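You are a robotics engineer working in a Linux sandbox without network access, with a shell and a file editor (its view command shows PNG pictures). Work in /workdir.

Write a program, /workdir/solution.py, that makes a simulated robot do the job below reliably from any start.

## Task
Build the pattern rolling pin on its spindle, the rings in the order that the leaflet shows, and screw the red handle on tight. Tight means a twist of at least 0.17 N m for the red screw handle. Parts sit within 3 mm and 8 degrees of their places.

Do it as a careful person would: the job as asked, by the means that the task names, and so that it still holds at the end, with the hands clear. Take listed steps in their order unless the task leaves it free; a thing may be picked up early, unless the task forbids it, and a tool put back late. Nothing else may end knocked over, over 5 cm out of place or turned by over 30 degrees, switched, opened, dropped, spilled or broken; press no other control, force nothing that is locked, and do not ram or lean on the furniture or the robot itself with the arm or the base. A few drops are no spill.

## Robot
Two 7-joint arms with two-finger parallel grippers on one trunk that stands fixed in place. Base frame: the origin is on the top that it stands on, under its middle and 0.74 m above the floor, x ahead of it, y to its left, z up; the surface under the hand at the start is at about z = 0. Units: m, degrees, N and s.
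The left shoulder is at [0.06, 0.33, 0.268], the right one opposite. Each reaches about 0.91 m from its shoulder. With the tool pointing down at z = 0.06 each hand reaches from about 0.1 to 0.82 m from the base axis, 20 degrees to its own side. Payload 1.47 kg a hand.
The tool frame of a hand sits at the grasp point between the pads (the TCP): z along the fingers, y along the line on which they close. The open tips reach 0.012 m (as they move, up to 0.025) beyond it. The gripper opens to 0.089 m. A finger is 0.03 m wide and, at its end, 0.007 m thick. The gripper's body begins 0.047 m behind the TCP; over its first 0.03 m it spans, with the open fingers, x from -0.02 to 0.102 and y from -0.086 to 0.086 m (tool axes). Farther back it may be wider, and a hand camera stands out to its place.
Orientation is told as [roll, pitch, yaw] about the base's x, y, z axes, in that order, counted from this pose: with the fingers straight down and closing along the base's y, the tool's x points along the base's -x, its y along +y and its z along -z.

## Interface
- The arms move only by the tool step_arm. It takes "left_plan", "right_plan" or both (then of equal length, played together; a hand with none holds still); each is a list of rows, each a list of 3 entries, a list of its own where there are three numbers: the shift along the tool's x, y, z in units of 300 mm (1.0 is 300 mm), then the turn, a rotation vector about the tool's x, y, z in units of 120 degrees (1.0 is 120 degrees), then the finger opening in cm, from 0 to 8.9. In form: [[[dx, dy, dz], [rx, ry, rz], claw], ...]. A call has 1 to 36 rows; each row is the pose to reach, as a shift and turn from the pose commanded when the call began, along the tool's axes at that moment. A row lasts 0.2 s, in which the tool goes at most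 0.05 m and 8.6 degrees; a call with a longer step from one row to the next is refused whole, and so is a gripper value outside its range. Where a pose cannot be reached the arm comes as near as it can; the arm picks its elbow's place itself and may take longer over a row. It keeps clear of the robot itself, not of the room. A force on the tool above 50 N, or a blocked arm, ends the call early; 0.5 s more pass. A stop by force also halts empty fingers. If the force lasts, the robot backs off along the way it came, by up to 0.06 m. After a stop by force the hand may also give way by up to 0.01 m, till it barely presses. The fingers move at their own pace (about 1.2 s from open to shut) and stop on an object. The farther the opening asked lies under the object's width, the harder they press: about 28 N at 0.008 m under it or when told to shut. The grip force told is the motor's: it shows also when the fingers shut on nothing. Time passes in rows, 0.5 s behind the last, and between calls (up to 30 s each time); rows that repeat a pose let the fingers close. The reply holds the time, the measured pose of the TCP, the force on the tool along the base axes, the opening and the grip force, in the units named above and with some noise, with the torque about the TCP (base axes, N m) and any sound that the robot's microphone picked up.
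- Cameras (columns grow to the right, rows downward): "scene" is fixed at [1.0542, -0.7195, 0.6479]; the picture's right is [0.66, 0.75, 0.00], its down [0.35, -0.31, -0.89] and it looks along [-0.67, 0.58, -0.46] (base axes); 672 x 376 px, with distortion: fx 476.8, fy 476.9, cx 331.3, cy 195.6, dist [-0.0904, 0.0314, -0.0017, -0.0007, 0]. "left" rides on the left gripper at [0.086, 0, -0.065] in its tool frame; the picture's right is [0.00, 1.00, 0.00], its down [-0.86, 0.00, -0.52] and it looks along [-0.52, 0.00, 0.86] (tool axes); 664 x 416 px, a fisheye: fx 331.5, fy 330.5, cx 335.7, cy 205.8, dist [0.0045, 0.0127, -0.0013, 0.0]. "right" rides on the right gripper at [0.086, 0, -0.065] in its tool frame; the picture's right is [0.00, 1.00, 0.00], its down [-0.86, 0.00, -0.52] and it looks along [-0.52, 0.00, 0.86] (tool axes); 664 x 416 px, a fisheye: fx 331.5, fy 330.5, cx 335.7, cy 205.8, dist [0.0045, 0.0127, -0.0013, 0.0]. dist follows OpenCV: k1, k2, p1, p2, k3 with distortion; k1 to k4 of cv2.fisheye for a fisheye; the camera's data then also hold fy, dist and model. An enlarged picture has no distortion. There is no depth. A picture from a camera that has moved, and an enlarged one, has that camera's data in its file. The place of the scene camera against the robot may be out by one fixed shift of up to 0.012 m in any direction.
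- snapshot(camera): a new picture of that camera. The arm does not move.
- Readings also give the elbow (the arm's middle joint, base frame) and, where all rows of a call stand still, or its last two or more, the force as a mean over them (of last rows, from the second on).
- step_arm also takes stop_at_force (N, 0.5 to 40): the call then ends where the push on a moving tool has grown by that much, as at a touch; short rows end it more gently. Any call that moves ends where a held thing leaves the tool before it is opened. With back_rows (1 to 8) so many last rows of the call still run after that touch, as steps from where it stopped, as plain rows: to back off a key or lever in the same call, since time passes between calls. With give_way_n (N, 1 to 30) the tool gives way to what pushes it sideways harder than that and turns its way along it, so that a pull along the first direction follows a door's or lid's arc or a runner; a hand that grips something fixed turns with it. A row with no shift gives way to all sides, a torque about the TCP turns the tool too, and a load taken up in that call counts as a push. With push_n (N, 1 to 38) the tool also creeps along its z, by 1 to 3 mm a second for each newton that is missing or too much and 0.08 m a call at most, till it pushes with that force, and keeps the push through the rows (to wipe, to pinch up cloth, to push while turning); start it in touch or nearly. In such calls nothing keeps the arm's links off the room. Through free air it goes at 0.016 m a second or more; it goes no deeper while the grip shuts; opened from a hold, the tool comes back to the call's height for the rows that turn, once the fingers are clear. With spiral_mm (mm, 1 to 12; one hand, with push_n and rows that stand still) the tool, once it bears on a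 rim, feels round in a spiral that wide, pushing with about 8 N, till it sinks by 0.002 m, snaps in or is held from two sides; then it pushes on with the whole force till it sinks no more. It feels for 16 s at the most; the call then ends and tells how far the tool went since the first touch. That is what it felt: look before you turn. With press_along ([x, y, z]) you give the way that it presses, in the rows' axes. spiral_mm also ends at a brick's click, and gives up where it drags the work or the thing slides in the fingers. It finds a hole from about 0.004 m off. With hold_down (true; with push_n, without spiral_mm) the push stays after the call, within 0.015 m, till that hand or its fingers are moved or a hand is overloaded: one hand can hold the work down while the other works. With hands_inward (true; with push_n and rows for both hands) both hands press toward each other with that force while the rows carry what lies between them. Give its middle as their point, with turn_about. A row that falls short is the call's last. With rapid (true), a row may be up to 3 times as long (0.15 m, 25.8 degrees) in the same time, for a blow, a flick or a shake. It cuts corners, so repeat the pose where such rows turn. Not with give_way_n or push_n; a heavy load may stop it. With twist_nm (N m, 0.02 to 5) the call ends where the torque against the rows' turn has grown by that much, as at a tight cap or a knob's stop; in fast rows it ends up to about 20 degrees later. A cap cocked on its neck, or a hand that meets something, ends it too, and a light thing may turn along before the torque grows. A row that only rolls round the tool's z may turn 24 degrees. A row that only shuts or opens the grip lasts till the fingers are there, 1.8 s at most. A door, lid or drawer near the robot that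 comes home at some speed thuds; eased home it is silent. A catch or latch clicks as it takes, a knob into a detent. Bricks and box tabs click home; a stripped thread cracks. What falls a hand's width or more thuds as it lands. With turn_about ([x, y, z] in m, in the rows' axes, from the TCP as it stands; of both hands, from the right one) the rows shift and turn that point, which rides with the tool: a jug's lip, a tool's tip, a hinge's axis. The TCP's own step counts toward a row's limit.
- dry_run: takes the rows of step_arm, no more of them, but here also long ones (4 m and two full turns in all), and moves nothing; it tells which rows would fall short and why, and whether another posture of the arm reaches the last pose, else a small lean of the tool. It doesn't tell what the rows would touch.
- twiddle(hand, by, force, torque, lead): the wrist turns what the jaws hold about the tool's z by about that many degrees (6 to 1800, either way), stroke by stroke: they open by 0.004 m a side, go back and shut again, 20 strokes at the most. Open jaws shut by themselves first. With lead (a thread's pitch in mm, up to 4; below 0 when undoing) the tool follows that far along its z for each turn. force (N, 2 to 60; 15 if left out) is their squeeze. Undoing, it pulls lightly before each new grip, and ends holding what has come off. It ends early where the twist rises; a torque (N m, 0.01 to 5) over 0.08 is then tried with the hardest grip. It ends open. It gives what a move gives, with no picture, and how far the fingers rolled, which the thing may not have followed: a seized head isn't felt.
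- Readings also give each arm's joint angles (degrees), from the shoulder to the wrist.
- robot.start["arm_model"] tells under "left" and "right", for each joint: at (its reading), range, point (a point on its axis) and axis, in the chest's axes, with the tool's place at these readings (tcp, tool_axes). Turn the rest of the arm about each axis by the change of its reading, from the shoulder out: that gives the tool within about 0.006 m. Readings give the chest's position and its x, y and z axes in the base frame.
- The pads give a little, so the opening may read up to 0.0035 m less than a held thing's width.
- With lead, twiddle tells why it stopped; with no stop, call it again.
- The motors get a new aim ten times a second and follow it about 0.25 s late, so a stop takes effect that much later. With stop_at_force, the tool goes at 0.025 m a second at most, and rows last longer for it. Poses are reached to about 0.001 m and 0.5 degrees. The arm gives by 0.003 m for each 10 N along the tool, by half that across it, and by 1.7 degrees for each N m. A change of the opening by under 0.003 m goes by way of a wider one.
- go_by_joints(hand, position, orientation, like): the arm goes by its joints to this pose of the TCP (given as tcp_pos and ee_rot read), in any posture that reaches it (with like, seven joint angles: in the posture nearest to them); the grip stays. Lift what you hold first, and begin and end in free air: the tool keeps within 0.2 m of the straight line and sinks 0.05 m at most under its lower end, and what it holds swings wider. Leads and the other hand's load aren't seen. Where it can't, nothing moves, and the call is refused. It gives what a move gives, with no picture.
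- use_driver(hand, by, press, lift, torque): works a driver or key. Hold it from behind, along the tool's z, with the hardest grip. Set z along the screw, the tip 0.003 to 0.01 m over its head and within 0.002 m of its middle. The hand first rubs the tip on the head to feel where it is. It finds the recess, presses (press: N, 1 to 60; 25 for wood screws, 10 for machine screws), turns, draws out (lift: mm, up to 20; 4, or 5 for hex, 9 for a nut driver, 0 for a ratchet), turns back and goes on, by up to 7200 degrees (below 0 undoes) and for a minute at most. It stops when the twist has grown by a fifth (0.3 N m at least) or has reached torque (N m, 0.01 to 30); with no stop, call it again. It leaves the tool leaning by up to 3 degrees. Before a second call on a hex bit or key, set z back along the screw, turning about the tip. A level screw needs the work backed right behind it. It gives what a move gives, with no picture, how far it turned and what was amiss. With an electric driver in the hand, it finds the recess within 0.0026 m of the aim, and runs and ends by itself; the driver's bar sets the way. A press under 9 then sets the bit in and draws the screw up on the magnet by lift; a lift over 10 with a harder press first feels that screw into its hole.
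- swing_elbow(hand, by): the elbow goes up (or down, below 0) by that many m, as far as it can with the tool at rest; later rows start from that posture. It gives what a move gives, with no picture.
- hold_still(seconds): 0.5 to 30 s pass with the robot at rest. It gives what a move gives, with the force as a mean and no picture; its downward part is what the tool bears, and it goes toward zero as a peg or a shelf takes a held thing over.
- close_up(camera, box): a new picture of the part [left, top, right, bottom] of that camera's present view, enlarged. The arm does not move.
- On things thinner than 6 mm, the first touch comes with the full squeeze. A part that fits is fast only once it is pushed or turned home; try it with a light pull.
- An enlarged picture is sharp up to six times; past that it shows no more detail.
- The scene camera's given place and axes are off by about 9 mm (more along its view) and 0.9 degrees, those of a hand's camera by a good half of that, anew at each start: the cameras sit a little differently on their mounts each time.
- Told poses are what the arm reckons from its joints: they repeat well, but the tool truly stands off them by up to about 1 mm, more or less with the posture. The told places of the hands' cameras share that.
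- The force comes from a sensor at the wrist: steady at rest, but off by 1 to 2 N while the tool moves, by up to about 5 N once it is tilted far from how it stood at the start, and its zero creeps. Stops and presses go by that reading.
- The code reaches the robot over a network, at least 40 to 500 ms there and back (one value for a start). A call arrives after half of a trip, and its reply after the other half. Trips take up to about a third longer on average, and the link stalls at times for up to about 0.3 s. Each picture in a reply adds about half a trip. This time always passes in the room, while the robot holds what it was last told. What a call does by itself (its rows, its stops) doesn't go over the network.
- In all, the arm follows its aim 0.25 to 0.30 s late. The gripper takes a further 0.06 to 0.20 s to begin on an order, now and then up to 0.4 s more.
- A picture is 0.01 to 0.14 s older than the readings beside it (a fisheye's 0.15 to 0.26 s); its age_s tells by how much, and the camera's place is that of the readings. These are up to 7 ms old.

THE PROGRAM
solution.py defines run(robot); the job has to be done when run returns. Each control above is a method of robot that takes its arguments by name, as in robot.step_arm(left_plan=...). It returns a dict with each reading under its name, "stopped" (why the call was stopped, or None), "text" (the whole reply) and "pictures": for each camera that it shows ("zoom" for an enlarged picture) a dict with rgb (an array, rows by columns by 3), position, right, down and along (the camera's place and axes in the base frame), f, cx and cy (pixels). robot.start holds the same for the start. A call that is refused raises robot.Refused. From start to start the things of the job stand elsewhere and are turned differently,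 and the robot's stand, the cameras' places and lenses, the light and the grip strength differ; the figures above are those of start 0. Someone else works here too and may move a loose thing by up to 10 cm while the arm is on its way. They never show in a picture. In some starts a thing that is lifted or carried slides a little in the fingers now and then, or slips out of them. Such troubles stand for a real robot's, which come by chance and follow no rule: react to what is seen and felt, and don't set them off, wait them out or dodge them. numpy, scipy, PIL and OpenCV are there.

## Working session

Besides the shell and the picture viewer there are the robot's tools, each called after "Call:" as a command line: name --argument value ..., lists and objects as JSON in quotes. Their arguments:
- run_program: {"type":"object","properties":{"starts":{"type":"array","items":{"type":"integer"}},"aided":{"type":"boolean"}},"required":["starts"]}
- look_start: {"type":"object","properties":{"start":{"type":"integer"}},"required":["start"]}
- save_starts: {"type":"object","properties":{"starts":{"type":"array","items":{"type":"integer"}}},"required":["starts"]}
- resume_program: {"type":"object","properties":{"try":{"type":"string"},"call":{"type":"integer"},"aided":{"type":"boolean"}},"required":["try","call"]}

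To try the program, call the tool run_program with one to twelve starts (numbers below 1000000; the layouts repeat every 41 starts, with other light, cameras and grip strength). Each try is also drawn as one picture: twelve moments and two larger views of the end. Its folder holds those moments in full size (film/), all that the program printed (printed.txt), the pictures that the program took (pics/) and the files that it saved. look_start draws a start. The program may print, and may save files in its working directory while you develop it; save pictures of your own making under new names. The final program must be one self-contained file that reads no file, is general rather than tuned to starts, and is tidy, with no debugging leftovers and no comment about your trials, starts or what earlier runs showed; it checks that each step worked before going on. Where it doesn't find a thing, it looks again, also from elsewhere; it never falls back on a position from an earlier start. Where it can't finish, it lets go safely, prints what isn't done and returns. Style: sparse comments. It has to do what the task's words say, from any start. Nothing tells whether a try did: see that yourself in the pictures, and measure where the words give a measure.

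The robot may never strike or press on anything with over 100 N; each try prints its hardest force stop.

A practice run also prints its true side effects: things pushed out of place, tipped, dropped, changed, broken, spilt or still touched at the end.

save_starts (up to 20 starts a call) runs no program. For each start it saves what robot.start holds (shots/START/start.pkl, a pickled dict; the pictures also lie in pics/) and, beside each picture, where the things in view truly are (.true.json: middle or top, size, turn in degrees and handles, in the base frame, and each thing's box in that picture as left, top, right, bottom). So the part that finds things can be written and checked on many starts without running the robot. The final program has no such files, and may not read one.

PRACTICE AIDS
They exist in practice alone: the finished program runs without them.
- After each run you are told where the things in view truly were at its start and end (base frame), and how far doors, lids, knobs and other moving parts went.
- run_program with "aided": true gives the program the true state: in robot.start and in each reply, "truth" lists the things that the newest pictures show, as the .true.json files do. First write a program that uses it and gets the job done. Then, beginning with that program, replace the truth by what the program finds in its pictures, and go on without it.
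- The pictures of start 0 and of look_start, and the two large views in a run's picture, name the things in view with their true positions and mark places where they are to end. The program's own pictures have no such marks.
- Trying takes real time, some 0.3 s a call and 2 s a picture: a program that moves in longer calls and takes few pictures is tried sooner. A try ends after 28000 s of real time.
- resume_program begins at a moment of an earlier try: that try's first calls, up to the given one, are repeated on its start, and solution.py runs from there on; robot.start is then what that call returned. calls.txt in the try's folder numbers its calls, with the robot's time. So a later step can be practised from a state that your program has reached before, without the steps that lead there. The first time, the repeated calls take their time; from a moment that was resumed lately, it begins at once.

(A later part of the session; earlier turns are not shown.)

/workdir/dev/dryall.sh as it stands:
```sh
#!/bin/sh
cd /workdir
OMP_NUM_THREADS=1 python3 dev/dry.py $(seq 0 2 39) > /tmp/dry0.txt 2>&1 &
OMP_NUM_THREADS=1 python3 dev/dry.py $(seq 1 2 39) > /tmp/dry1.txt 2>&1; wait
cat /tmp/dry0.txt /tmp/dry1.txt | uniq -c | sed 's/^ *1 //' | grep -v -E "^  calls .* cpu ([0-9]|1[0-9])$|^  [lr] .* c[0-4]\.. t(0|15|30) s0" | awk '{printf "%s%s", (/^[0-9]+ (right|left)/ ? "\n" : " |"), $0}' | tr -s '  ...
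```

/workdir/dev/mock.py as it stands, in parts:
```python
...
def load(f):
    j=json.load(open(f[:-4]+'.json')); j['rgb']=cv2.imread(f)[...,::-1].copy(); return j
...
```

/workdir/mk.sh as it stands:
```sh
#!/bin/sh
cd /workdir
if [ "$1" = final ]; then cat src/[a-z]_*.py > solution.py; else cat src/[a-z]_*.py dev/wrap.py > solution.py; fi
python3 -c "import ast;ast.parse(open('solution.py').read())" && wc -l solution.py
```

```bash
cd /workdir && ls runs | sed 's/_.*//' | uniq -c | tr '\n' ' '; echo; for p in 02[0-7]; do :; done; grep -l -E "slipped|does not sit" runs/02[0-7]*/printed.txt | wc -l; ls -d runs/02[0-7]* | wc -l; for f in runs/02[2-7]*/printed.txt; do echo "$(dirname $f | cut -d/ -f2): $(grep -v "leaflet's order" $f | cut -c1-70 | tr '\n' '|' | cut -c1-330)"; done
```

```text
      1 002       1 004       1 005       1 006       3 007       1 008       1 009       1 010       1 011       1 012       1 013       2 014       4 015       1 016       1 017       6 018       1 019       6 020       1 021       1 022       1 023       1 024       6 025       1 026       8 027       4 028       4 029 
6
25
022_start8: Traceback (most recent call last):|  File "solution.py", line 1754, in run|    try: _run(LOG)|         ~~~~^^^^^|  File "solution.py", line 1684, in run|    job.build()|    ~~~~~~~~~^^|  File "solution.py", line 1675, in build|    self.make_room(order)|    ~~~~~~~~~~~~~~^^^^^^^|  File "solution.py", line 1773, in make_room|    s
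023_start8: green there is no free spot for it|green there is no free spot for it|green there is no free spot for it|green there is no free spot for it|spacer there is no free spot for it|spacer there is no free spot for it|spacer there is no free spot for it|spacer there is no free spot for it|disc there is no free spot for it|disc there i
024_start8: disc it is no longer where it was|Looking round: there is no free way for the left arm.|yellow it is no longer where it was|Not done: test over. Not fitted: green, spacer, spacer, spacer, spacer|
025_start12: The rolling pin is built and its handle is tight.|
025_start24: The spacer part: the right arm cannot get there.|The spacer part: the right arm cannot get there.|The rolling pin is built and its handle is tight.|
025_start25: The spacer part: it slipped out of the fingers.|The rolling pin is built and its handle is tight.|
025_start28: The spacer part: it is no longer where it was.|The red part: it slipped out of the fingers.|The red part: no hand can get at it.|The red part: no hand can get at it.|The red part: no hand can get at it.|The red part: no hand can get at it.|The red part: no hand can get at it.|The red part: no hand can get at it.|The red part: no
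025_start34: The spacer part: it is no longer where it was.|The spacer part: it is no longer where it was.|The spacer part: it is no longer where it was.|The spacer part: it is no longer where it was.|The disc part: the right arm cannot get there.|The disc part: the right arm cannot get there.|The rolling pin is built and its handle is tight
025_start7: The rolling pin is built and its handle is tight.|
026_start8: Not done: test over. Not fitted: green, yellow, red, blue, brown, spac|
027_start10: The rolling pin is built and its handle is tight.|
027_start11: The green part: it is no longer where it was.|The rolling pin is built and its handle is tight.|
027_start14: The rolling pin is built and its handle is tight.|
027_start17: The rolling pin is built and its handle is tight.|
027_start22: The rolling pin is built and its handle is tight.|
027_start28: The green part: it slipped out of the fingers.|The green part: the right arm falls short.|The yellow part: the fingers did not get it.|The rolling pin is built and its handle is tight.|
027_start31: The rolling pin is built and its handle is tight.|
027_start35: The blue part: it slipped out of the fingers.|The spacer part: it slipped out of the fingers.|The spacer part: no hand can get at it.|The spacer part: no hand can get at it.|The spacer part: no hand can get at it.|The spacer part: no hand can get at it.|The spacer part: no hand can get at it.|The spacer part: no hand can get at 
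```

```bash
cd /workdir && sh dev/dryall.sh; ./mk.sh
```

```text
10 right [0.23 0.2 ] | l spacer [0.01 0.09] c5.7 t30 s0.0 q5/6 [-150. -16.]
30 right [0.23 0.15] | r brown [0.12 0.23] c3.7 t50 s0.0 q5/6 [117. 26.]
34 right [0.23 0.15] | l spacer [0.1 0.43] c3.1 t50 s0.0 q5/6 [-21. 85.]
38 right [0.18 0.05] | r spacer [ 0.09 -0.01] c5.6 t30 s0.0 q5/6 [40. 47.]
1843 solution.py
```

Call:
run_program --starts '[101,205,312,420,527,633]' --aided false

```text
start 101: the program ran to its end; ended at 494 s after 257 calls; force stops 0; side effects: none; picture: runs/030_start101/film.png
truly, at the start (base frame, m): green leaf ring middle [0.29, 0.003, 0.009], turned -93.0 degrees; white spacer middle [0.322, -0.204, 0.005], turned -18.0 degrees; yellow dot ring middle [0.736, -0.106, 0.009], turned -148.0 degrees; white spacer middle [0.654, -0.012, 0.005], turned 150.0 degrees; red diamond ring middle [0.509, -0.007, 0.009], turned -91.0 degrees; white spacer middle [0.29, -0.276, 0.005], turned -134.0 degrees; blue stripe ring middle [0.278, -0.091, 0.009], turned -106.0 degrees; white spacer middle [0.583, 0.096, 0.005], turned -80.0 degrees; brown cross ring middle [0.363, 0.142, 0.009], turned -19.0 degrees; wooden end disc middle [0.485, 0.076, 0.005], turned 54.0 degrees; red screw handle middle [0.53, -0.121, 0.028], turned 156.0 degrees; square spindle middle [0.4, -0.07, 0.123], turned 0.0 degrees; pin leaflet middle [0.672, 0.315, 0.133], turned -5.0 degrees
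truly, at the end (base frame, m): green leaf ring middle [0.4, -0.07, 0.086], turned -90.0 degrees; white spacer middle [0.4, -0.07, 0.1], turned 0.0 degrees; yellow dot ring middle [0.4, -0.07, 0.114], turned -90.0 degrees; white spacer middle [0.4, -0.07, 0.184], turned 178.0 degrees; red diamond ring middle [0.4, -0.07, 0.142], turned -89.0 degrees; white spacer middle [0.4, -0.07, 0.128], turned -90.0 degrees; blue stripe ring middle [0.4, -0.07, 0.17], turned -91.0 degrees; white spacer middle [0.4, -0.07, 0.156], turned -90.0 degrees; brown cross ring middle [0.4, -0.07, 0.198], turned -1.0 degrees; wooden end disc middle [0.4, -0.07, 0.212], turned 90.0 degrees; red screw handle middle [0.4, -0.07, 0.244], turned 149.0 degrees
The leaflet's order: green, spacer, yellow, spacer, red, spacer, blue, spacer, brown, disc, handle
The rolling pin is built and its handle is tight.

start 205: the program ran to its end; ended at 522 s after 259 calls; force stops 0; side effects: none; picture: runs/030_start205/film.png
truly, at the start (base frame, m): green leaf ring middle [0.349, -0.172, 0.009], turned 146.0 degrees; white spacer middle [0.331, 0.157, 0.005], turned 89.0 degrees; yellow dot ring middle [0.491, 0.014, 0.009], turned -90.0 degrees; white spacer middle [0.517, -0.164, 0.005], turned -156.0 degrees; red diamond ring middle [0.652, 0.073, 0.009], turned 160.0 degrees; white spacer middle [0.294, 0.073, 0.005], turned -77.0 degrees; blue stripe ring middle [0.254, -0.303, 0.009], turned -106.0 degrees; white spacer middle [0.665, -0.054, 0.005], turned -64.0 degrees; brown cross ring middle [0.227, -0.138, 0.009], turned -100.0 degrees; wooden end disc middle [0.377, 0.059, 0.005], turned -117.0 degrees; red screw handle middle [0.561, 0.018, 0.028], turned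 -75.0 degrees; square spindle middle [0.4, -0.07, 0.123], turned 0.0 degrees; pin leaflet middle [0.607, 0.266, 0.133], turned -4.0 degrees
truly, at the end (base frame, m): green leaf ring middle [0.4, -0.07, 0.086], turned 179.0 degrees; white spacer middle [0.4, -0.07, 0.156], turned 89.0 degrees; yellow dot ring middle [0.4, -0.07, 0.114], turned -92.0 degrees; white spacer middle [0.4, -0.07, 0.128], turned 178.0 degrees; red diamond ring middle [0.4, -0.07, 0.142], turned 178.0 degrees; white spacer middle [0.4, -0.071, 0.1], turned -90.0 degrees; blue stripe ring middle [0.4, -0.07, 0.17], turned 93.0 degrees; white spacer middle [0.4, -0.07, 0.184], turned -90.0 degrees; brown cross ring middle [0.4, -0.07, 0.198], turned -92.0 degrees; wooden end disc middle [0.4, -0.07, 0.212], turned -91.0 degrees; red screw handle middle [0.4, -0.07, 0.244], turned -116.0 degrees
The leaflet's order: green, spacer, yellow, spacer, red, spacer, blue, spacer, brown, disc, handle
The rolling pin is built and its handle is tight.

start 312: the program ran to its end; ended at 741 s after 322 calls; force stops 0; side effects: none; picture: runs/030_start312/film.png
truly, at the start (base frame, m): green leaf ring middle [0.205, -0.014, 0.009], turned 87.0 degrees; white spacer middle [0.32, 0.417, 0.005], turned 136.0 degrees; yellow dot ring middle [0.28, -0.216, 0.009], turned -120.0 degrees; white spacer middle [0.08, -0.104, 0.005], turned 61.0 degrees; red diamond ring middle [0.298, -0.055, 0.009], turned -117.0 degrees; white spacer middle [0.254, 0.397, 0.005], turned -36.0 degrees; blue stripe ring middle [0.135, 0.161, 0.009], turned 38.0 degrees; white spacer middle [0.133, -0.164, 0.005], turned 172.0 degrees; brown cross ring middle [0.24, 0.297, 0.009], turned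 -118.0 degrees; wooden end disc middle [0.335, 0.239, 0.005], turned -81.0 degrees; red screw handle middle [0.421, 0.228, 0.028], turned 124.0 degrees; pin leaflet middle [0.503, -0.149, 0.133], turned -102.0 degrees; square spindle middle [0.23, 0.15, 0.123], turned -90.0 degrees
truly, at the end (base frame, m): green leaf ring middle [0.23, 0.15, 0.086], turned 91.0 degrees; white spacer middle [0.23, 0.15, 0.156], turned 179.0 degrees; yellow dot ring middle [0.23, 0.15, 0.114], turned -89.0 degrees; red diamond ring middle [0.23, 0.15, 0.142], turned -90.0 degrees; white spacer middle [0.23, 0.15, 0.184], turned -90.0 degrees; blue stripe ring middle [0.23, 0.15, 0.17], turned 0.0 degrees; brown cross ring middle [0.23, 0.151, 0.198], turned -91.0 degrees; wooden end disc middle [0.23, 0.15, 0.212], turned -90.0 degrees; red screw handle middle [0.23, 0.15, 0.244], turned 60.0 degrees
The leaflet's order: green, spacer, yellow, spacer, red, spacer, blue, spacer, brown, disc, handle
The rolling pin is built and its handle is tight.

start 420: the program ran to its end; ended at 789 s after 390 calls; force stops 0; side effects: none; picture: runs/030_start420/film.png
truly, at the start (base frame, m): green leaf ring middle [0.425, 0.079, 0.009], turned -100.0 degrees; white spacer middle [0.391, 0.347, 0.005], turned -54.0 degrees; yellow dot ring middle [0.407, 0.229, 0.009], turned -167.0 degrees; white spacer middle [0.011, 0.09, 0.005], turned 26.0 degrees; red diamond ring middle [0.109, 0.184, 0.009], turned 74.0 degrees; white spacer middle [0.284, 0.32, 0.005], turned 30.0 degrees; blue stripe ring middle [0.284, 0.405, 0.009], turned -133.0 degrees; white spacer middle [0.239, 0.043, 0.005], turned 103.0 degrees; brown cross ring middle [0.224, -0.107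, 0.009], turned -133.0 degrees; wooden end disc middle [0.103, 0.097, 0.005], turned 116.0 degrees; red screw handle middle [0.45, 0.0, 0.028], turned -57.0 degrees; pin leaflet middle [0.605, -0.052, 0.133], turned -83.0 degrees; square spindle middle [0.23, 0.2, 0.123], turned -90.0 degrees
truly, at the end (base frame, m): green leaf ring middle [0.23, 0.2, 0.086], turned -90.0 degrees; white spacer middle [0.23, 0.2, 0.184], turned 0.0 degrees; yellow dot ring middle [0.23, 0.2, 0.114], turned 176.0 degrees; white spacer middle [0.23, 0.2, 0.156], turned -90.0 degrees; red diamond ring middle [0.23, 0.2, 0.142], turned 89.0 degrees; blue stripe ring middle [0.23, 0.2, 0.17], turned 0.0 degrees; white spacer middle [0.23, 0.2, 0.1], turned 88.0 degrees; brown cross ring middle [0.23, 0.2, 0.198], turned 180.0 degrees; wooden end disc middle [0.23, 0.2, 0.212], turned 89.0 degrees; red screw handle middle [0.23, 0.2, 0.244], turned -49.0 degrees
The leaflet's order: green, spacer, yellow, spacer, red, spacer, blue, spacer, brown, disc, handle
The rolling pin is built and its handle is tight.

start 527: the program ran to its end; ended at 645 s after 267 calls; force stops 0; side effects: none; picture: runs/030_start527/film.png
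truly, at the start (base frame, m): green leaf ring middle [0.267, -0.103, 0.009], turned -68.0 degrees; white spacer middle [0.17, -0.095, 0.005], turned 59.0 degrees; yellow dot ring middle [0.621, -0.047, 0.009], turned 52.0 degrees; white spacer middle [0.732, -0.134, 0.005], turned 26.0 degrees; red diamond ring middle [0.549, -0.15, 0.009], turned -168.0 degrees; white spacer middle [0.229, 0.043, 0.005], turned -15.0 degrees; blue stripe ring middle [0.273, 0.131, 0.009], turned 11.0 degrees; white spacer middle [0.538, -0.253, 0.005], turned 37.0 degrees; brown cross ring middle [0.358, -0.19, 0.009], turned -83.0 degrees; wooden end disc middle [0.457, 0.081, 0.005], turned -3.0 degrees; red screw handle middle [0.736, -0.04, 0.028], turned -41.0 degrees; square spindle middle [0.4, -0.07, 0.123], turned 0.0 degrees; pin leaflet middle [0.644, 0.327, 0.133], turned -11.0 degrees
truly, at the end (base frame, m): green leaf ring middle [0.4, -0.07, 0.086], turned -88.0 degrees; white spacer middle [0.4, -0.07, 0.156], turned 0.0 degrees; yellow dot ring middle [0.4, -0.07, 0.114], turned 89.0 degrees; red diamond ring middle [0.4, -0.07, 0.142], turned 177.0 degrees; white spacer middle [0.4, -0.07, 0.1], turned -1.0 degrees; blue stripe ring middle [0.4, -0.07, 0.17], turned 0.0 degrees; white spacer middle [0.4, -0.07, 0.128], turned 89.0 degrees; brown cross ring middle [0.4, -0.07, 0.198], turned -90.0 degrees; wooden end disc middle [0.4, -0.07, 0.212], turned -1.0 degrees; red screw handle middle [0.4, -0.07, 0.244], turned -28.0 degrees
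The leaflet's order: green, spacer, yellow, spacer, red, spacer, blue, spacer, brown, disc, handle
The rolling pin is built and its handle is tight.

start 633: the program ran to its end; ended at 600 s after 252 calls; force stops 0; side effects: none; picture: runs/030_start633/film.png
truly, at the start (base frame, m): green leaf ring middle [0.204, -0.152, 0.009], turned 137.0 degrees; white spacer middle [0.21, 0.041, 0.005], turned 146.0 degrees; yellow dot ring middle [0.531, 0.027, 0.009], turned 0.0 degrees; white spacer middle [0.264, -0.049, 0.005], turned 176.0 degrees; red diamond ring middle [0.492, -0.286, 0.009], turned -109.0 degrees; white spacer middle [0.424, -0.181, 0.005], turned 109.0 degrees; blue stripe ring middle [0.301, -0.184, 0.009], turned 7.0 degrees; white spacer middle [0.7, -0.03, 0.005], turned -127.0 degrees; brown cross ring middle [0.31, 0.137, 0.009], turned -176.0 degrees; wooden end disc middle [0.577, -0.118, 0.005], turned 44.0 degrees; red screw handle middle [0.573, -0.214, 0.028], turned 122.0 degrees; square spindle middle [0.4, -0.07, 0.123], turned 0.0 degrees; pin leaflet middle [0.598, 0.315, 0.133], turned 1.0 degrees
truly, at the end (base frame, m): green leaf ring middle [0.4, -0.07, 0.086], turned 90.0 degrees; white spacer middle [0.4, -0.069, 0.128], turned 91.0 degrees; yellow dot ring middle [0.4, -0.069, 0.114], turned 1.0 degrees; white spacer middle [0.4, -0.07, 0.1], turned 180.0 degrees; red diamond ring middle [0.4, -0.07, 0.142], turned -89.0 degrees; white spacer middle [0.399, -0.069, 0.156], turned 180.0 degrees; blue stripe ring middle [0.399, -0.069, 0.17], turned 0.0 degrees; white spacer middle [0.4, -0.069, 0.184], turned -90.0 degrees; brown cross ring middle [0.4, -0.069, 0.198], turned 178.0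 degrees; wooden end disc middle [0.4, -0.07, 0.212], turned 89.0 degrees; red screw handle middle [0.4, -0.07, 0.244], turned 148.0 degrees; pin leaflet middle [0.598, 0.315, 0.133], turned 1.0 degrees
The leaflet's order: green, spacer, yellow, spacer, red, spacer, blue, spacer, brown, disc, handle
The rolling pin is built and its handle is tight.
```

View /workdir/runs/030_start420/film.png

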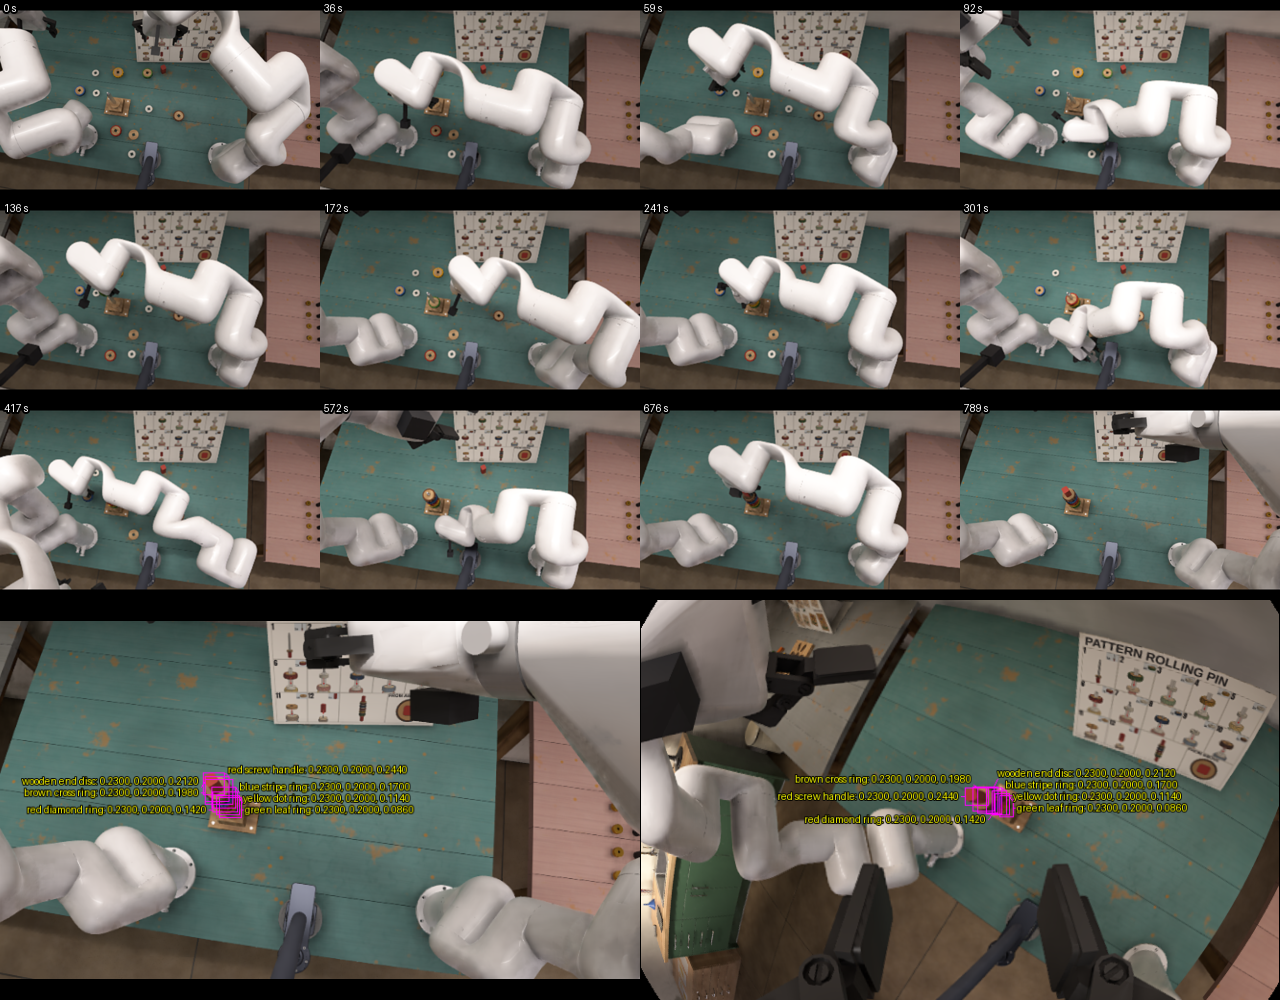

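```bash
cd /workdir; ls runs/030_start420; for r in runs/030_*; do echo $r; grep -E "twiddle|twist|TROUBLE|REFUSED|like off|cpu" $r/dev.txt | cut -c1-220 | tail -12; done
```

```text
calls.txt
dev.txt
film
film.png
log.pkl
pics
printed.txt
solution.py
runs/030_start101
#240 382s    twiddle {'fingers rolled': 1080.0, 'strokes': 7}
#241 444s    twiddle {'fingers rolled': 930.0, 'strokes': 6}
#242 476s    twiddle {'stopped': 'the twist at the wrist rose to the torque asked for', 'fingers rolled': 132.0, 'strokes': 3}
#250 485s twist True [ 0.3999 -0.07    0.2641]
#257 494s cpu 34
runs/030_start205
#158 227s REFUSED go_by_joints it found no way there; nothing moved [ 55. -21. -23. 135.  75.  10.  -8.]
#243 410s    twiddle {'fingers rolled': 1080.0, 'strokes': 7}
#244 473s    twiddle {'fingers rolled': 930.0, 'strokes': 6}
#245 504s    twiddle {'stopped': 'the twist at the wrist rose to the torque asked for', 'fingers rolled': 131.0, 'strokes': 3}
#251 511s twist True [ 0.3987 -0.0698  0.2623]
#258 522s cpu 33
runs/030_start312
#60 92s park TROUBLE there is no free way for the left arm
#120 212s REFUSED go_by_joints it found no way there; nothing moved [101. -13. -24. 127.  75.  11. 110.]
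#307 619s    twiddle {'fingers rolled': 980.0, 'strokes': 6}
#308 680s    twiddle {'fingers rolled': 900.0, 'strokes': 6}
#309 722s    twiddle {'stopped': 'the twist at the wrist rose to the torque asked for', 'fingers rolled': 286.0, 'strokes': 4}
#315 731s twist True [0.2302 0.1507 0.2644]
#321 741s cpu 38
runs/030_start420
#233 379s REFUSED go_by_joints it found no way there; nothing moved [ 45. -34. -41. 157. 110. -30. 100.]
#245 402s    like off [-43.   9.  -6.   3.  27.  37.  11.]
#374 676s    twiddle {'fingers rolled': 1080.0, 'strokes': 7}
#375 740s    twiddle {'fingers rolled': 980.0, 'strokes': 6}
#376 772s    twiddle {'stopped': 'the twist at the wrist rose to the torque asked for', 'fingers rolled': 139.0, 'strokes': 3}
#381 778s twist True [0.2309 0.2006 0.2649]
#389 789s cpu 39
runs/030_start527
#252 528s    twiddle {'fingers rolled': 1080.0, 'strokes': 7}
#253 591s    twiddle {'fingers rolled': 930.0, 'strokes': 6}
#254 622s    twiddle {'stopped': 'the twist at the wrist rose to the torque asked for', 'fingers rolled': 133.0, 'strokes': 3}
#260 632s twist True [ 0.3999 -0.0699  0.263 ]
#267 645s cpu 33
runs/030_start633
#32 47s    like off [ 21.   0. -21.  -0.  -0.  -0.   0.]
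#239 478s    twiddle {'fingers rolled': 1020.0, 'strokes': 7}
#240 541s    twiddle {'fingers rolled': 900.0, 'strokes': 6}
#241 584s    twiddle {'stopped': 'the twist at the wrist rose to the torque asked for', 'fingers rolled': 256.0, 'strokes': 4}
#245 590s twist True [ 0.3993 -0.0694  0.2624]
#252 600s cpu 34
```

```bash
cd /workdir && cat > dev/twist.py <<'E'
import pickle,sys,glob,numpy as np
for r in sorted(glob.glob('/workdir/runs/%s*'%sys.argv[1])):
    L=pickle.load(open(r+'/log.pkl','rb'))
    tw=[n for n in L if L[n][0]=='twiddle']
    if not tw: print(r,'none'); continue
    h=L[tw[-1]][1]['hand']
    print(r.split('/')[-1],[ (round(L[n][2][h+'_torque'][2],2),round(L[n][2][h+'_ee_rot'][2])) for n in range(tw[-1]+1,max(L)) if L[n][0]=='step_arm' and h+'_torque' in L[n][2]][:-1])
E
python3 dev/twist.py 030; grep -n -i -E "twist|torque" runs/030_start101/calls.txt | tail -3 | cut -c1-400
```

```text
030_start101 [(0.01, 148), (0.01, 148), (0.01, 147), (0.02, 147), (0.02, 146), (0.17, 145), (0.26, 144), (0.01, 148), (0.01, 148), (0.01, 148)]
030_start205 [(0.0, 153), (0.0, 153), (0.01, 153), (0.13, 152), (0.3, 151), (-0.01, 155), (0.0, 155), (0.0, 155)]
030_start312 [(-0.02, -123), (-0.01, -123), (0.03, -123), (0.18, -124), (0.36, -125), (-0.03, -121), (-0.01, -121), (-0.02, -121)]
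030_start420 [(0.01, -142), (0.04, -142), (0.23, -143), (0.35, -144), (0.0, -140), (0.01, -140), (0.01, -140)]
030_start527 [(-0.01, 151), (-0.01, 151), (0.01, 150), (0.15, 149), (0.26, 149), (-0.01, 152), (-0.01, 153), (-0.01, 153)]
030_start633 [(0.01, -125), (0.11, -125), (0.31, -125), (-0.02, -122), (-0.01, -122), (0.0, -122)]
```

Call:
run_program --starts '[1055,1100,1186,1197,1258,1306,1316,1368,1425,1509,1520,1611]' --aided false

```text
start 1055: the program ran to its end; ended at 742 s after 333 calls; force stops 0; side effects: none; picture: runs/031_start1055/film.png
truly, at the start (base frame, m): green leaf ring middle [0.34, 0.237, 0.009], turned 150.0 degrees; white spacer middle [0.337, 0.133, 0.005], turned -73.0 degrees; yellow dot ring middle [0.203, -0.096, 0.009], turned -156.0 degrees; white spacer middle [0.197, 0.019, 0.005], turned 75.0 degrees; red diamond ring middle [0.283, -0.231, 0.009], turned -76.0 degrees; white spacer middle [0.47, 0.322, 0.005], turned -62.0 degrees; blue stripe ring middle [0.271, 0.375, 0.009], turned -19.0 degrees; white spacer middle [0.14, 0.109, 0.005], turned -167.0 degrees; brown cross ring middle [0.115, 0.234, 0.009], turned -160.0 degrees; wooden end disc middle [0.315, 0.031, 0.005], turned -61.0 degrees; red screw handle middle [0.434, 0.056, 0.028], turned -177.0 degrees; pin leaflet middle [0.64, -0.032, 0.133], turned -89.0 degrees; square spindle middle [0.23, 0.15, 0.123], turned -90.0 degrees
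truly, at the end (base frame, m): green leaf ring middle [0.23, 0.15, 0.086], turned 177.0 degrees; yellow dot ring middle [0.23, 0.15, 0.114], turned -179.0 degrees; red diamond ring middle [0.23, 0.15, 0.142], turned -2.0 degrees; white spacer middle [0.23, 0.151, 0.184], turned -91.0 degrees; blue stripe ring middle [0.23, 0.15, 0.17], turned -2.0 degrees; brown cross ring middle [0.23, 0.15, 0.198], turned 179.0 degrees; wooden end disc middle [0.231, 0.151, 0.212], turned -91.0 degrees; red screw handle middle [0.23, 0.15, 0.244], turned 151.0 degrees
The leaflet's order: green, spacer, yellow, spacer, red, spacer, blue, spacer, brown, disc, handle
The rolling pin is built and its handle is tight.

start 1100: the program ran to its end; ended at 724 s after 387 calls; force stops 0; side effects: none; picture: runs/031_start1100/film.png
truly, at the start (base frame, m): green leaf ring middle [0.087, 0.116, 0.009], turned 160.0 degrees; white spacer middle [0.096, 0.426, 0.005], turned -152.0 degrees; yellow dot ring middle [0.411, -0.066, 0.009], turned -61.0 degrees; white spacer middle [0.414, 0.283, 0.005], turned -152.0 degrees; red diamond ring middle [0.109, -0.172, 0.009], turned 126.0 degrees; white spacer middle [0.321, 0.107, 0.005], turned -16.0 degrees; blue stripe ring middle [0.204, 0.345, 0.009], turned 115.0 degrees; white spacer middle [0.089, 0.024, 0.005], turned 105.0 degrees; brown cross ring middle [0.304, 0.015, 0.009], turned 38.0 degrees; wooden end disc middle [0.187, 0.479, 0.005], turned -78.0 degrees; red screw handle middle [0.228, 0.02, 0.028], turned 66.0 degrees; square spindle middle [0.23, 0.15, 0.123], turned -90.0 degrees; pin leaflet middle [0.603, -0.019, 0.133], turned -100.0 degrees
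truly, at the end (base frame, m): green leaf ring middle [0.23, 0.15, 0.086], turned -180.0 degrees; white spacer middle [0.23, 0.15, 0.156], turned -1.0 degrees; yellow dot ring middle [0.23, 0.15, 0.114], turned 0.0 degrees; white spacer middle [0.23, 0.15, 0.128], turned -180.0 degrees; red diamond ring middle [0.23, 0.15, 0.142], turned -92.0 degrees; white spacer middle [0.23, 0.15, 0.1], turned 0.0 degrees; blue stripe ring middle [0.23, 0.151, 0.17], turned 89.0 degrees; brown cross ring middle [0.23, 0.15, 0.198], turned 89.0 degrees; wooden end disc middle [0.23, 0.15, 0.212], turned -180.0 degrees; red screw handle middle [0.23, 0.15, 0.244], turned 60.0 degrees
The leaflet's order: green, spacer, yellow, spacer, red, spacer, blue, spacer, brown, disc, handle
The spacer part: it is no longer where it was.
The spacer part: it is no longer where it was.
The rolling pin is built and its handle is tight.

start 1186: the program ran to its end; ended at 545 s after 290 calls; force stops 0; side effects: none; picture: runs/031_start1186/film.png
truly, at the start (base frame, m): green leaf ring middle [0.207, 0.198, 0.009], turned 93.0 degrees; white spacer middle [0.312, 0.19, 0.005], turned 81.0 degrees; yellow dot ring middle [0.163, -0.103, 0.009], turned -137.0 degrees; white spacer middle [0.406, 0.141, 0.005], turned -88.0 degrees; red diamond ring middle [0.046, -0.17, 0.009], turned 12.0 degrees; white spacer middle [0.057, 0.106, 0.005], turned -90.0 degrees; blue stripe ring middle [0.32, -0.124, 0.009], turned -61.0 degrees; white spacer middle [0.092, -0.008, 0.005], turned -94.0 degrees; brown cross ring middle [0.2, -0.229, 0.009], turned 57.0 degrees; wooden end disc middle [0.291, -0.015, 0.005], turned 63.0 degrees; red screw handle middle [0.358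, -0.214, 0.028], turned -86.0 degrees; square spindle middle [0.18, 0.05, 0.123], turned -90.0 degrees; pin leaflet middle [0.579, -0.14, 0.133], turned -98.0 degrees
truly, at the end (base frame, m): green leaf ring middle [0.18, 0.051, 0.086], turned 90.0 degrees; white spacer middle [0.18, 0.05, 0.128], turned 91.0 degrees; yellow dot ring middle [0.18, 0.051, 0.114], turned -90.0 degrees; white spacer middle [0.18, 0.05, 0.156], turned -92.0 degrees; red diamond ring middle [0.18, 0.05, 0.142], turned 87.0 degrees; white spacer middle [0.18, 0.05, 0.184], turned -90.0 degrees; blue stripe ring middle [0.18, 0.05, 0.17], turned 0.0 degrees; white spacer middle [0.18, 0.051, 0.1], turned -180.0 degrees; brown cross ring middle [0.18, 0.05, 0.198], turned 179.0 degrees; wooden end disc middle [0.18, 0.05, 0.212], turned 89.0 degrees; red screw handle middle [0.18, 0.05, 0.244], turned -36.0 degrees
The leaflet's order: green, spacer, yellow, spacer, red, spacer, blue, spacer, brown, disc, handle
The rolling pin is built and its handle is tight.

start 1197: the program ran to its end; ended at 546 s after 287 calls; force stops 0; side effects: none; picture: runs/031_start1197/film.png
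truly, at the start (base frame, m): green leaf ring middle [0.264, -0.245, 0.009], turned 55.0 degrees; white spacer middle [0.263, -0.014, 0.005], turned 130.0 degrees; yellow dot ring middle [0.311, 0.097, 0.009], turned 108.0 degrees; white spacer middle [0.687, -0.018, 0.005], turned -18.0 degrees; red diamond ring middle [0.561, -0.048, 0.009], turned -37.0 degrees; white spacer middle [0.348, -0.17, 0.005], turned -97.0 degrees; blue stripe ring middle [0.492, 0.103, 0.009], turned -135.0 degrees; white spacer middle [0.654, -0.106, 0.005], turned 163.0 degrees; brown cross ring middle [0.207, -0.11, 0.009], turned -17.0 degrees; wooden end disc middle [0.601, 0.064, 0.005], turned 159.0 degrees; red screw handle middle [0.43, -0.158, 0.028], turned 121.0 degrees; square spindle middle [0.4, -0.07, 0.123], turned 0.0 degrees; pin leaflet middle [0.606, 0.332, 0.133], turned -2.0 degrees
truly, at the end (base frame, m): green leaf ring middle [0.401, -0.07, 0.086], turned 0.0 degrees; white spacer middle [0.4, -0.07, 0.1], turned 179.0 degrees; yellow dot ring middle [0.4, -0.071, 0.114], turned 90.0 degrees; white spacer middle [0.4, -0.07, 0.184], turned -1.0 degrees; red diamond ring middle [0.4, -0.071, 0.142], turned 0.0 degrees; white spacer middle [0.4, -0.071, 0.128], turned -90.0 degrees; blue stripe ring middle [0.4, -0.07, 0.17], turned 180.0 degrees; white spacer middle [0.4, -0.071, 0.156], turned 179.0 degrees; brown cross ring middle [0.401, -0.07, 0.198], turned -1.0 degrees; wooden end disc middle [0.401, -0.07, 0.212], turned 179.0 degrees; red screw handle middle [0.4, -0.07, 0.244], turned -129.0 degrees
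The leaflet's order: green, spacer, yellow, spacer, red, spacer, blue, spacer, brown, disc, handle
The handle: it is no longer where it was.
The rolling pin is built and its handle is tight.

start 1258: the program ran to its end; ended at 531 s after 273 calls; force stops 0; side effects: none; picture: runs/031_start1258/film.png
truly, at the start (base frame, m): green leaf ring middle [0.113, 0.131, 0.009], turned -27.0 degrees; white spacer middle [0.287, -0.097, 0.005], turned -160.0 degrees; yellow dot ring middle [0.232, 0.214, 0.009], turned 150.0 degrees; white spacer middle [0.214, -0.138, 0.005], turned 81.0 degrees; red diamond ring middle [0.048, -0.206, 0.009], turned -3.0 degrees; white spacer middle [0.419, 0.09, 0.005], turned -179.0 degrees; blue stripe ring middle [0.269, 0.345, 0.009], turned -103.0 degrees; white spacer middle [0.319, -0.264, 0.005], turned -130.0 degrees; brown cross ring middle [0.362, 0.287, 0.009], turned -101.0 degrees; wooden end disc middle [0.381, -0.032, 0.005], turned -95.0 degrees; red screw handle middle [0.454, -0.15, 0.028], turned 116.0 degrees; pin leaflet middle [0.618, -0.097, 0.133], turned -85.0 degrees; square spindle middle [0.23, 0.05, 0.123], turned -90.0 degrees
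truly, at the end (base frame, m): green leaf ring middle [0.23, 0.05, 0.086], turned -2.0 degrees; white spacer middle [0.23, 0.05, 0.1], turned 178.0 degrees; yellow dot ring middle [0.23, 0.05, 0.114], turned 178.0 degrees; white spacer middle [0.23, 0.05, 0.184], turned 87.0 degrees; red diamond ring middle [0.23, 0.05, 0.142], turned -92.0 degrees; white spacer middle [0.23, 0.05, 0.128], turned 178.0 degrees; blue stripe ring middle [0.23, 0.05, 0.17], turned -92.0 degrees; white spacer middle [0.23, 0.05, 0.156], turned -92.0 degrees; brown cross ring middle [0.23, 0.05, 0.198], turned -93.0 degrees; wooden end disc middle [0.23, 0.049, 0.212], turned -93.0 degrees; red screw handle middle [0.23, 0.05, 0.244], turned 145.0 degrees
The leaflet's order: green, spacer, yellow, spacer, red, spacer, blue, spacer, brown, disc, handle
The rolling pin is built and its handle is tight.

start 1306: the program ran to its end; ended at 568 s after 293 calls; force stops 0; side effects: none; picture: runs/031_start1306/film.png
truly, at the start (base frame, m): green leaf ring middle [0.267, -0.103, 0.009], turned -68.0 degrees; white spacer middle [0.17, -0.095, 0.005], turned 59.0 degrees; yellow dot ring middle [0.621, -0.047, 0.009], turned 52.0 degrees; white spacer middle [0.732, -0.134, 0.005], turned 26.0 degrees; red diamond ring middle [0.549, -0.15, 0.009], turned -168.0 degrees; white spacer middle [0.229, 0.043, 0.005], turned -15.0 degrees; blue stripe ring middle [0.273, 0.131, 0.009], turned 11.0 degrees; white spacer middle [0.538, -0.253, 0.005], turned 37.0 degrees; brown cross ring middle [0.358, -0.19, 0.009], turned -83.0 degrees; wooden end disc middle [0.457, 0.081, 0.005], turned -3.0 degrees; red screw handle middle [0.736, -0.04, 0.028], turned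 -41.0 degrees; square spindle middle [0.4, -0.07, 0.123], turned 0.0 degrees; pin leaflet middle [0.644, 0.327, 0.133], turned -11.0 degrees
truly, at the end (base frame, m): green leaf ring middle [0.4, -0.07, 0.086], turned -90.0 degrees; white spacer middle [0.4, -0.071, 0.156], turned 0.0 degrees; yellow dot ring middle [0.4, -0.07, 0.114], turned 89.0 degrees; red diamond ring middle [0.4, -0.07, 0.142], turned -178.0 degrees; white spacer middle [0.4, -0.07, 0.1], turned 0.0 degrees; blue stripe ring middle [0.4, -0.07, 0.17], turned -1.0 degrees; white spacer middle [0.4, -0.07, 0.128], turned 89.0 degrees; brown cross ring middle [0.4, -0.07, 0.198], turned -91.0 degrees; wooden end disc middle [0.4, -0.07, 0.212], turned -2.0 degrees; red screw handle middle [0.4, -0.07, 0.244], turned -28.0 degrees
The leaflet's order: green, spacer, yellow, spacer, red, spacer, blue, spacer, brown, disc, handle
The red part: it slipped out of the fingers.
The rolling pin is built and its handle is tight.

start 1316: the program ran to its end; ended at 671 s after 308 calls; force stops 0; side effects: none; picture: runs/031_start1316/film.png
truly, at the start (base frame, m): green leaf ring middle [0.538, -0.263, 0.009], turned -123.0 degrees; white spacer middle [0.44, 0.051, 0.005], turned 165.0 degrees; yellow dot ring middle [0.677, 0.08, 0.009], turned 14.0 degrees; white spacer middle [0.741, -0.019, 0.005], turned 31.0 degrees; red diamond ring middle [0.586, -0.157, 0.009], turned 13.0 degrees; white spacer middle [0.454, -0.182, 0.005], turned -87.0 degrees; blue stripe ring middle [0.207, -0.117, 0.009], turned -49.0 degrees; white spacer middle [0.79, -0.172, 0.005], turned -81.0 degrees; brown cross ring middle [0.419, 0.155, 0.009], turned -1.0 degrees;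 wooden end disc middle [0.35, -0.068, 0.005], turned 180.0 degrees; red screw handle middle [0.665, -0.012, 0.028], turned 40.0 degrees; square spindle middle [0.5, -0.07, 0.123], turned 0.0 degrees
truly, at the end (base frame, m): green leaf ring middle [0.5, -0.071, 0.086], turned -91.0 degrees; white spacer middle [0.5, -0.071, 0.1], turned -177.0 degrees; yellow dot ring middle [0.5, -0.071, 0.114], turned -87.0 degrees; white spacer middle [0.5, -0.07, 0.184], turned 1.0 degrees; red diamond ring middle [0.5, -0.071, 0.142], turned 0.0 degrees; white spacer middle [0.5, -0.071, 0.128], turned -87.0 degrees; blue stripe ring middle [0.5, -0.071, 0.17], turned -91.0 degrees; white spacer middle [0.5, -0.071, 0.156], turned -91.0 degrees; brown cross ring middle [0.5, -0.07, 0.198], turned -2.0 degrees; wooden end disc middle [0.5, -0.07, 0.212], turned 177.0 degrees; red screw handle middle [0.5, -0.07, 0.244], turned -44.0 degrees
The leaflet's order: green, spacer, yellow, spacer, red, spacer, blue, spacer, brown, disc, handle
The spacer part: the fingers did not get it.
The rolling pin is built and its handle is tight.

start 1368: the program ran to its end; ended at 637 s after 274 calls; force stops 0; side effects: none; picture: runs/031_start1368/film.png
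truly, at the start (base frame, m): green leaf ring middle [0.267, 0.06, 0.009], turned 46.0 degrees; white spacer middle [0.398, 0.028, 0.005], turned 70.0 degrees; yellow dot ring middle [0.549, 0.147, 0.009], turned 115.0 degrees; white spacer middle [0.693, -0.096, 0.005], turned 94.0 degrees; red diamond ring middle [0.413, -0.23, 0.009], turned -102.0 degrees; white spacer middle [0.602, -0.001, 0.005], turned -73.0 degrees; blue stripe ring middle [0.57, -0.194, 0.009], turned 59.0 degrees; white spacer middle [0.677, -0.013, 0.005], turned -167.0 degrees; brown cross ring middle [0.338, -0.048, 0.009], turned 163.0 degrees; wooden end disc middle [0.728, -0.242, 0.005], turned 119.0 degrees; red screw handle middle [0.779, -0.051, 0.028], turned 88.0 degrees; square spindle middle [0.5, -0.07, 0.123], turned 0.0 degrees
truly, at the end (base frame, m): green leaf ring middle [0.5, -0.07, 0.086], turned 1.0 degrees; white spacer middle [0.5, -0.07, 0.1], turned 91.0 degrees; yellow dot ring middle [0.5, -0.07, 0.114], turned 90.0 degrees; white spacer middle [0.5, -0.07, 0.128], turned 90.0 degrees; red diamond ring middle [0.5, -0.07, 0.142], turned -90.0 degrees; white spacer middle [0.5, -0.07, 0.156], turned 0.0 degrees; blue stripe ring middle [0.499, -0.07, 0.17], turned 90.0 degrees; white spacer middle [0.499, -0.07, 0.184], turned -179.0 degrees; brown cross ring middle [0.5, -0.07, 0.198], turned 179.0 degrees; wooden end disc middle [0.5, -0.07, 0.212], turned 179.0 degrees; red screw handle middle [0.5, -0.07, 0.244], turned 155.0 degrees
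The leaflet's order: green, spacer, yellow, spacer, red, spacer, blue, spacer, brown, disc, handle
The rolling pin is built and its handle is tight.

start 1425: the program ran to its end; ended at 713 s after 299 calls; force stops 0; side effects: none; picture: runs/031_start1425/film.png
truly, at the start (base frame, m): green leaf ring middle [0.434, -0.156, 0.009], turned 56.0 degrees; white spacer middle [0.333, 0.09, 0.005], turned 120.0 degrees; yellow dot ring middle [0.314, -0.174, 0.009], turned -6.0 degrees; white spacer middle [0.681, -0.097, 0.005], turned -58.0 degrees; red diamond ring middle [0.611, 0.176, 0.009], turned 120.0 degrees; white spacer middle [0.145, -0.013, 0.005], turned 15.0 degrees; blue stripe ring middle [0.219, -0.248, 0.009], turned 40.0 degrees; white spacer middle [0.559, -0.008, 0.005], turned 6.0 degrees; brown cross ring middle [0.538, -0.175, 0.009], turned -142.0 degrees; wooden end disc middle [0.229, 0.059, 0.005], turned 155.0 degrees; red screw handle middle [0.591, -0.103, 0.028], turned -63.0 degrees; square spindle middle [0.4, -0.07, 0.123], turned 0.0 degrees
truly, at the end (base frame, m): green leaf ring middle [0.4, -0.07, 0.086], turned 90.0 degrees; yellow dot ring middle [0.4, -0.07, 0.114], turned -2.0 degrees; red diamond ring middle [0.4, -0.07, 0.142], turned 90.0 degrees; blue stripe ring middle [0.4, -0.07, 0.17], turned 179.0 degrees; white spacer middle [0.4, -0.07, 0.156], turned 90.0 degrees; brown cross ring middle [0.4, -0.07, 0.198], turned -92.0 degrees; wooden end disc middle [0.4, -0.07, 0.212], turned 89.0 degrees; red screw handle middle [0.4, -0.07, 0.244], turned -122.0 degrees
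The leaflet's order: green, spacer, yellow, spacer, red, spacer, blue, spacer, brown, disc, handle
The spacer part: the fingers did not get it.
The rolling pin is built and its handle is tight.

start 1509: the program ran to its end; ended at 551 s after 285 calls; force stops 0; side effects: none; picture: runs/031_start1509/film.png
truly, at the start (base frame, m): green leaf ring middle [0.35, -0.163, 0.009], turned 176.0 degrees; white spacer middle [0.258, -0.18, 0.005], turned -151.0 degrees; yellow dot ring middle [0.654, 0.007, 0.009], turned 43.0 degrees; white spacer middle [0.656, -0.216, 0.005], turned 37.0 degrees; red diamond ring middle [0.438, 0.087, 0.009], turned 125.0 degrees; white spacer middle [0.283, -0.09, 0.005], turned 118.0 degrees; blue stripe ring middle [0.284, 0.05, 0.009], turned 70.0 degrees; white spacer middle [0.765, 0.051, 0.005], turned 45.0 degrees; brown cross ring middle [0.377, -0.053, 0.009], turned -136.0 degrees; wooden end disc middle [0.552, 0.085, 0.005], turned 108.0 degrees; red screw handle middle [0.636, -0.136, 0.028], turned -43.0 degrees; square spindle middle [0.5, -0.07, 0.123], turned 0.0 degrees
truly, at the end (base frame, m): green leaf ring middle [0.5, -0.07, 0.086], turned 180.0 degrees; white spacer middle [0.5, -0.07, 0.156], turned -179.0 degrees; yellow dot ring middle [0.5, -0.07, 0.114], turned 92.0 degrees; red diamond ring middle [0.5, -0.07, 0.142], turned 92.0 degrees; white spacer middle [0.5, -0.07, 0.1], turned 90.0 degrees; blue stripe ring middle [0.5, -0.07, 0.17], turned 1.0 degrees; white spacer middle [0.5, -0.071, 0.184], turned 89.0 degrees; brown cross ring middle [0.5, -0.07, 0.198], turned 179.0 degrees; wooden end disc middle [0.5, -0.07, 0.212], turned 88.0 degrees; red screw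 handle middle [0.5, -0.071, 0.244], turned -34.0 degrees
The leaflet's order: green, spacer, yellow, spacer, red, spacer, blue, spacer, brown, disc, handle
The rolling pin is built and its handle is tight.

start 1520: the program ran to its end; ended at 641 s after 281 calls; force stops 0; side effects: none; picture: runs/031_start1520/film.png
truly, at the start (base frame, m): green leaf ring middle [0.466, -0.213, 0.009], turned 30.0 degrees; white spacer middle [0.332, 0.064, 0.005], turned 5.0 degrees; yellow dot ring middle [0.776, 0.04, 0.009], turned -141.0 degrees; white spacer middle [0.591, -0.292, 0.005], turned -10.0 degrees; red diamond ring middle [0.259, 0.1, 0.009], turned -108.0 degrees; white spacer middle [0.309, -0.009, 0.005], turned -41.0 degrees; blue stripe ring middle [0.221, -0.082, 0.009], turned -34.0 degrees; white spacer middle [0.526, 0.095, 0.005], turned 135.0 degrees; brown cross ring middle [0.329, -0.24, 0.009], turned 79.0 degrees; wooden end disc middle [0.604, -0.022, 0.005], turned 179.0 degrees; red screw handle middle [0.656, -0.224, 0.028], turned -107.0 degrees; square spindle middle [0.4, -0.07, 0.123], turned 0.0 degrees
truly, at the end (base frame, m): green leaf ring middle [0.4, -0.071, 0.086], turned 89.0 degrees; white spacer middle [0.4, -0.071, 0.1], turned -1.0 degrees; yellow dot ring middle [0.4, -0.071, 0.114], turned -91.0 degrees; white spacer middle [0.4, -0.07, 0.184], turned -2.0 degrees; red diamond ring middle [0.4, -0.07, 0.142], turned 180.0 degrees; white spacer middle [0.4, -0.07, 0.128], turned -90.0 degrees; blue stripe ring middle [0.4, -0.071, 0.17], turned -90.0 degrees; white spacer middle [0.4, -0.071, 0.156], turned 180.0 degrees; brown cross ring middle [0.4, -0.07, 0.198], turned 89.0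 degrees; wooden end disc middle [0.4, -0.071, 0.212], turned 179.0 degrees; red screw handle middle [0.4, -0.07, 0.244], turned -124.0 degrees
The leaflet's order: green, spacer, yellow, spacer, red, spacer, blue, spacer, brown, disc, handle
The spacer part: the fingers did not get it.
The rolling pin is built and its handle is tight.

start 1611: the program ran to its end; ended at 514 s after 256 calls; force stops 0; side effects: none; picture: runs/031_start1611/film.png
truly, at the start (base frame, m): green leaf ring middle [0.248, -0.057, 0.009], turned -25.0 degrees; white spacer middle [0.214, -0.147, 0.005], turned 167.0 degrees; yellow dot ring middle [0.702, -0.166, 0.009], turned -15.0 degrees; white spacer middle [0.372, 0.055, 0.005], turned 10.0 degrees; red diamond ring middle [0.484, -0.175, 0.009], turned -61.0 degrees; white spacer middle [0.32, -0.215, 0.005], turned 72.0 degrees; blue stripe ring middle [0.228, 0.063, 0.009], turned -81.0 degrees; white spacer middle [0.32, 0.157, 0.005], turned 11.0 degrees; brown cross ring middle [0.513, 0.012, 0.009], turned 60.0 degrees; wooden end disc middle [0.398, -0.232, 0.005], turned -166.0 degrees; red screw handle middle [0.631, -0.027, 0.028], turned -142.0 degrees; square spindle middle [0.4, -0.07, 0.123], turned 0.0 degrees
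truly, at the end (base frame, m): green leaf ring middle [0.4, -0.07, 0.086], turned -1.0 degrees; white spacer middle [0.4, -0.07, 0.184], turned 179.0 degrees; yellow dot ring middle [0.399, -0.07, 0.114], turned 0.0 degrees; white spacer middle [0.399, -0.07, 0.156], turned -1.0 degrees; red diamond ring middle [0.4, -0.07, 0.142], turned 0.0 degrees; white spacer middle [0.4, -0.07, 0.1], turned 88.0 degrees; blue stripe ring middle [0.399, -0.07, 0.17], turned -91.0 degrees; white spacer middle [0.399, -0.07, 0.128], turned 0.0 degrees; brown cross ring middle [0.399, -0.07, 0.198], turned 88.0 degrees; wooden end disc middle [0.399, -0.07, 0.212], turned 178.0 degrees; red screw handle middle [0.4, -0.07, 0.244], turned -123.0 degrees
The leaflet's order: green, spacer, yellow, spacer, red, spacer, blue, spacer, brown, disc, handle
The rolling pin is built and its handle is tight.
```

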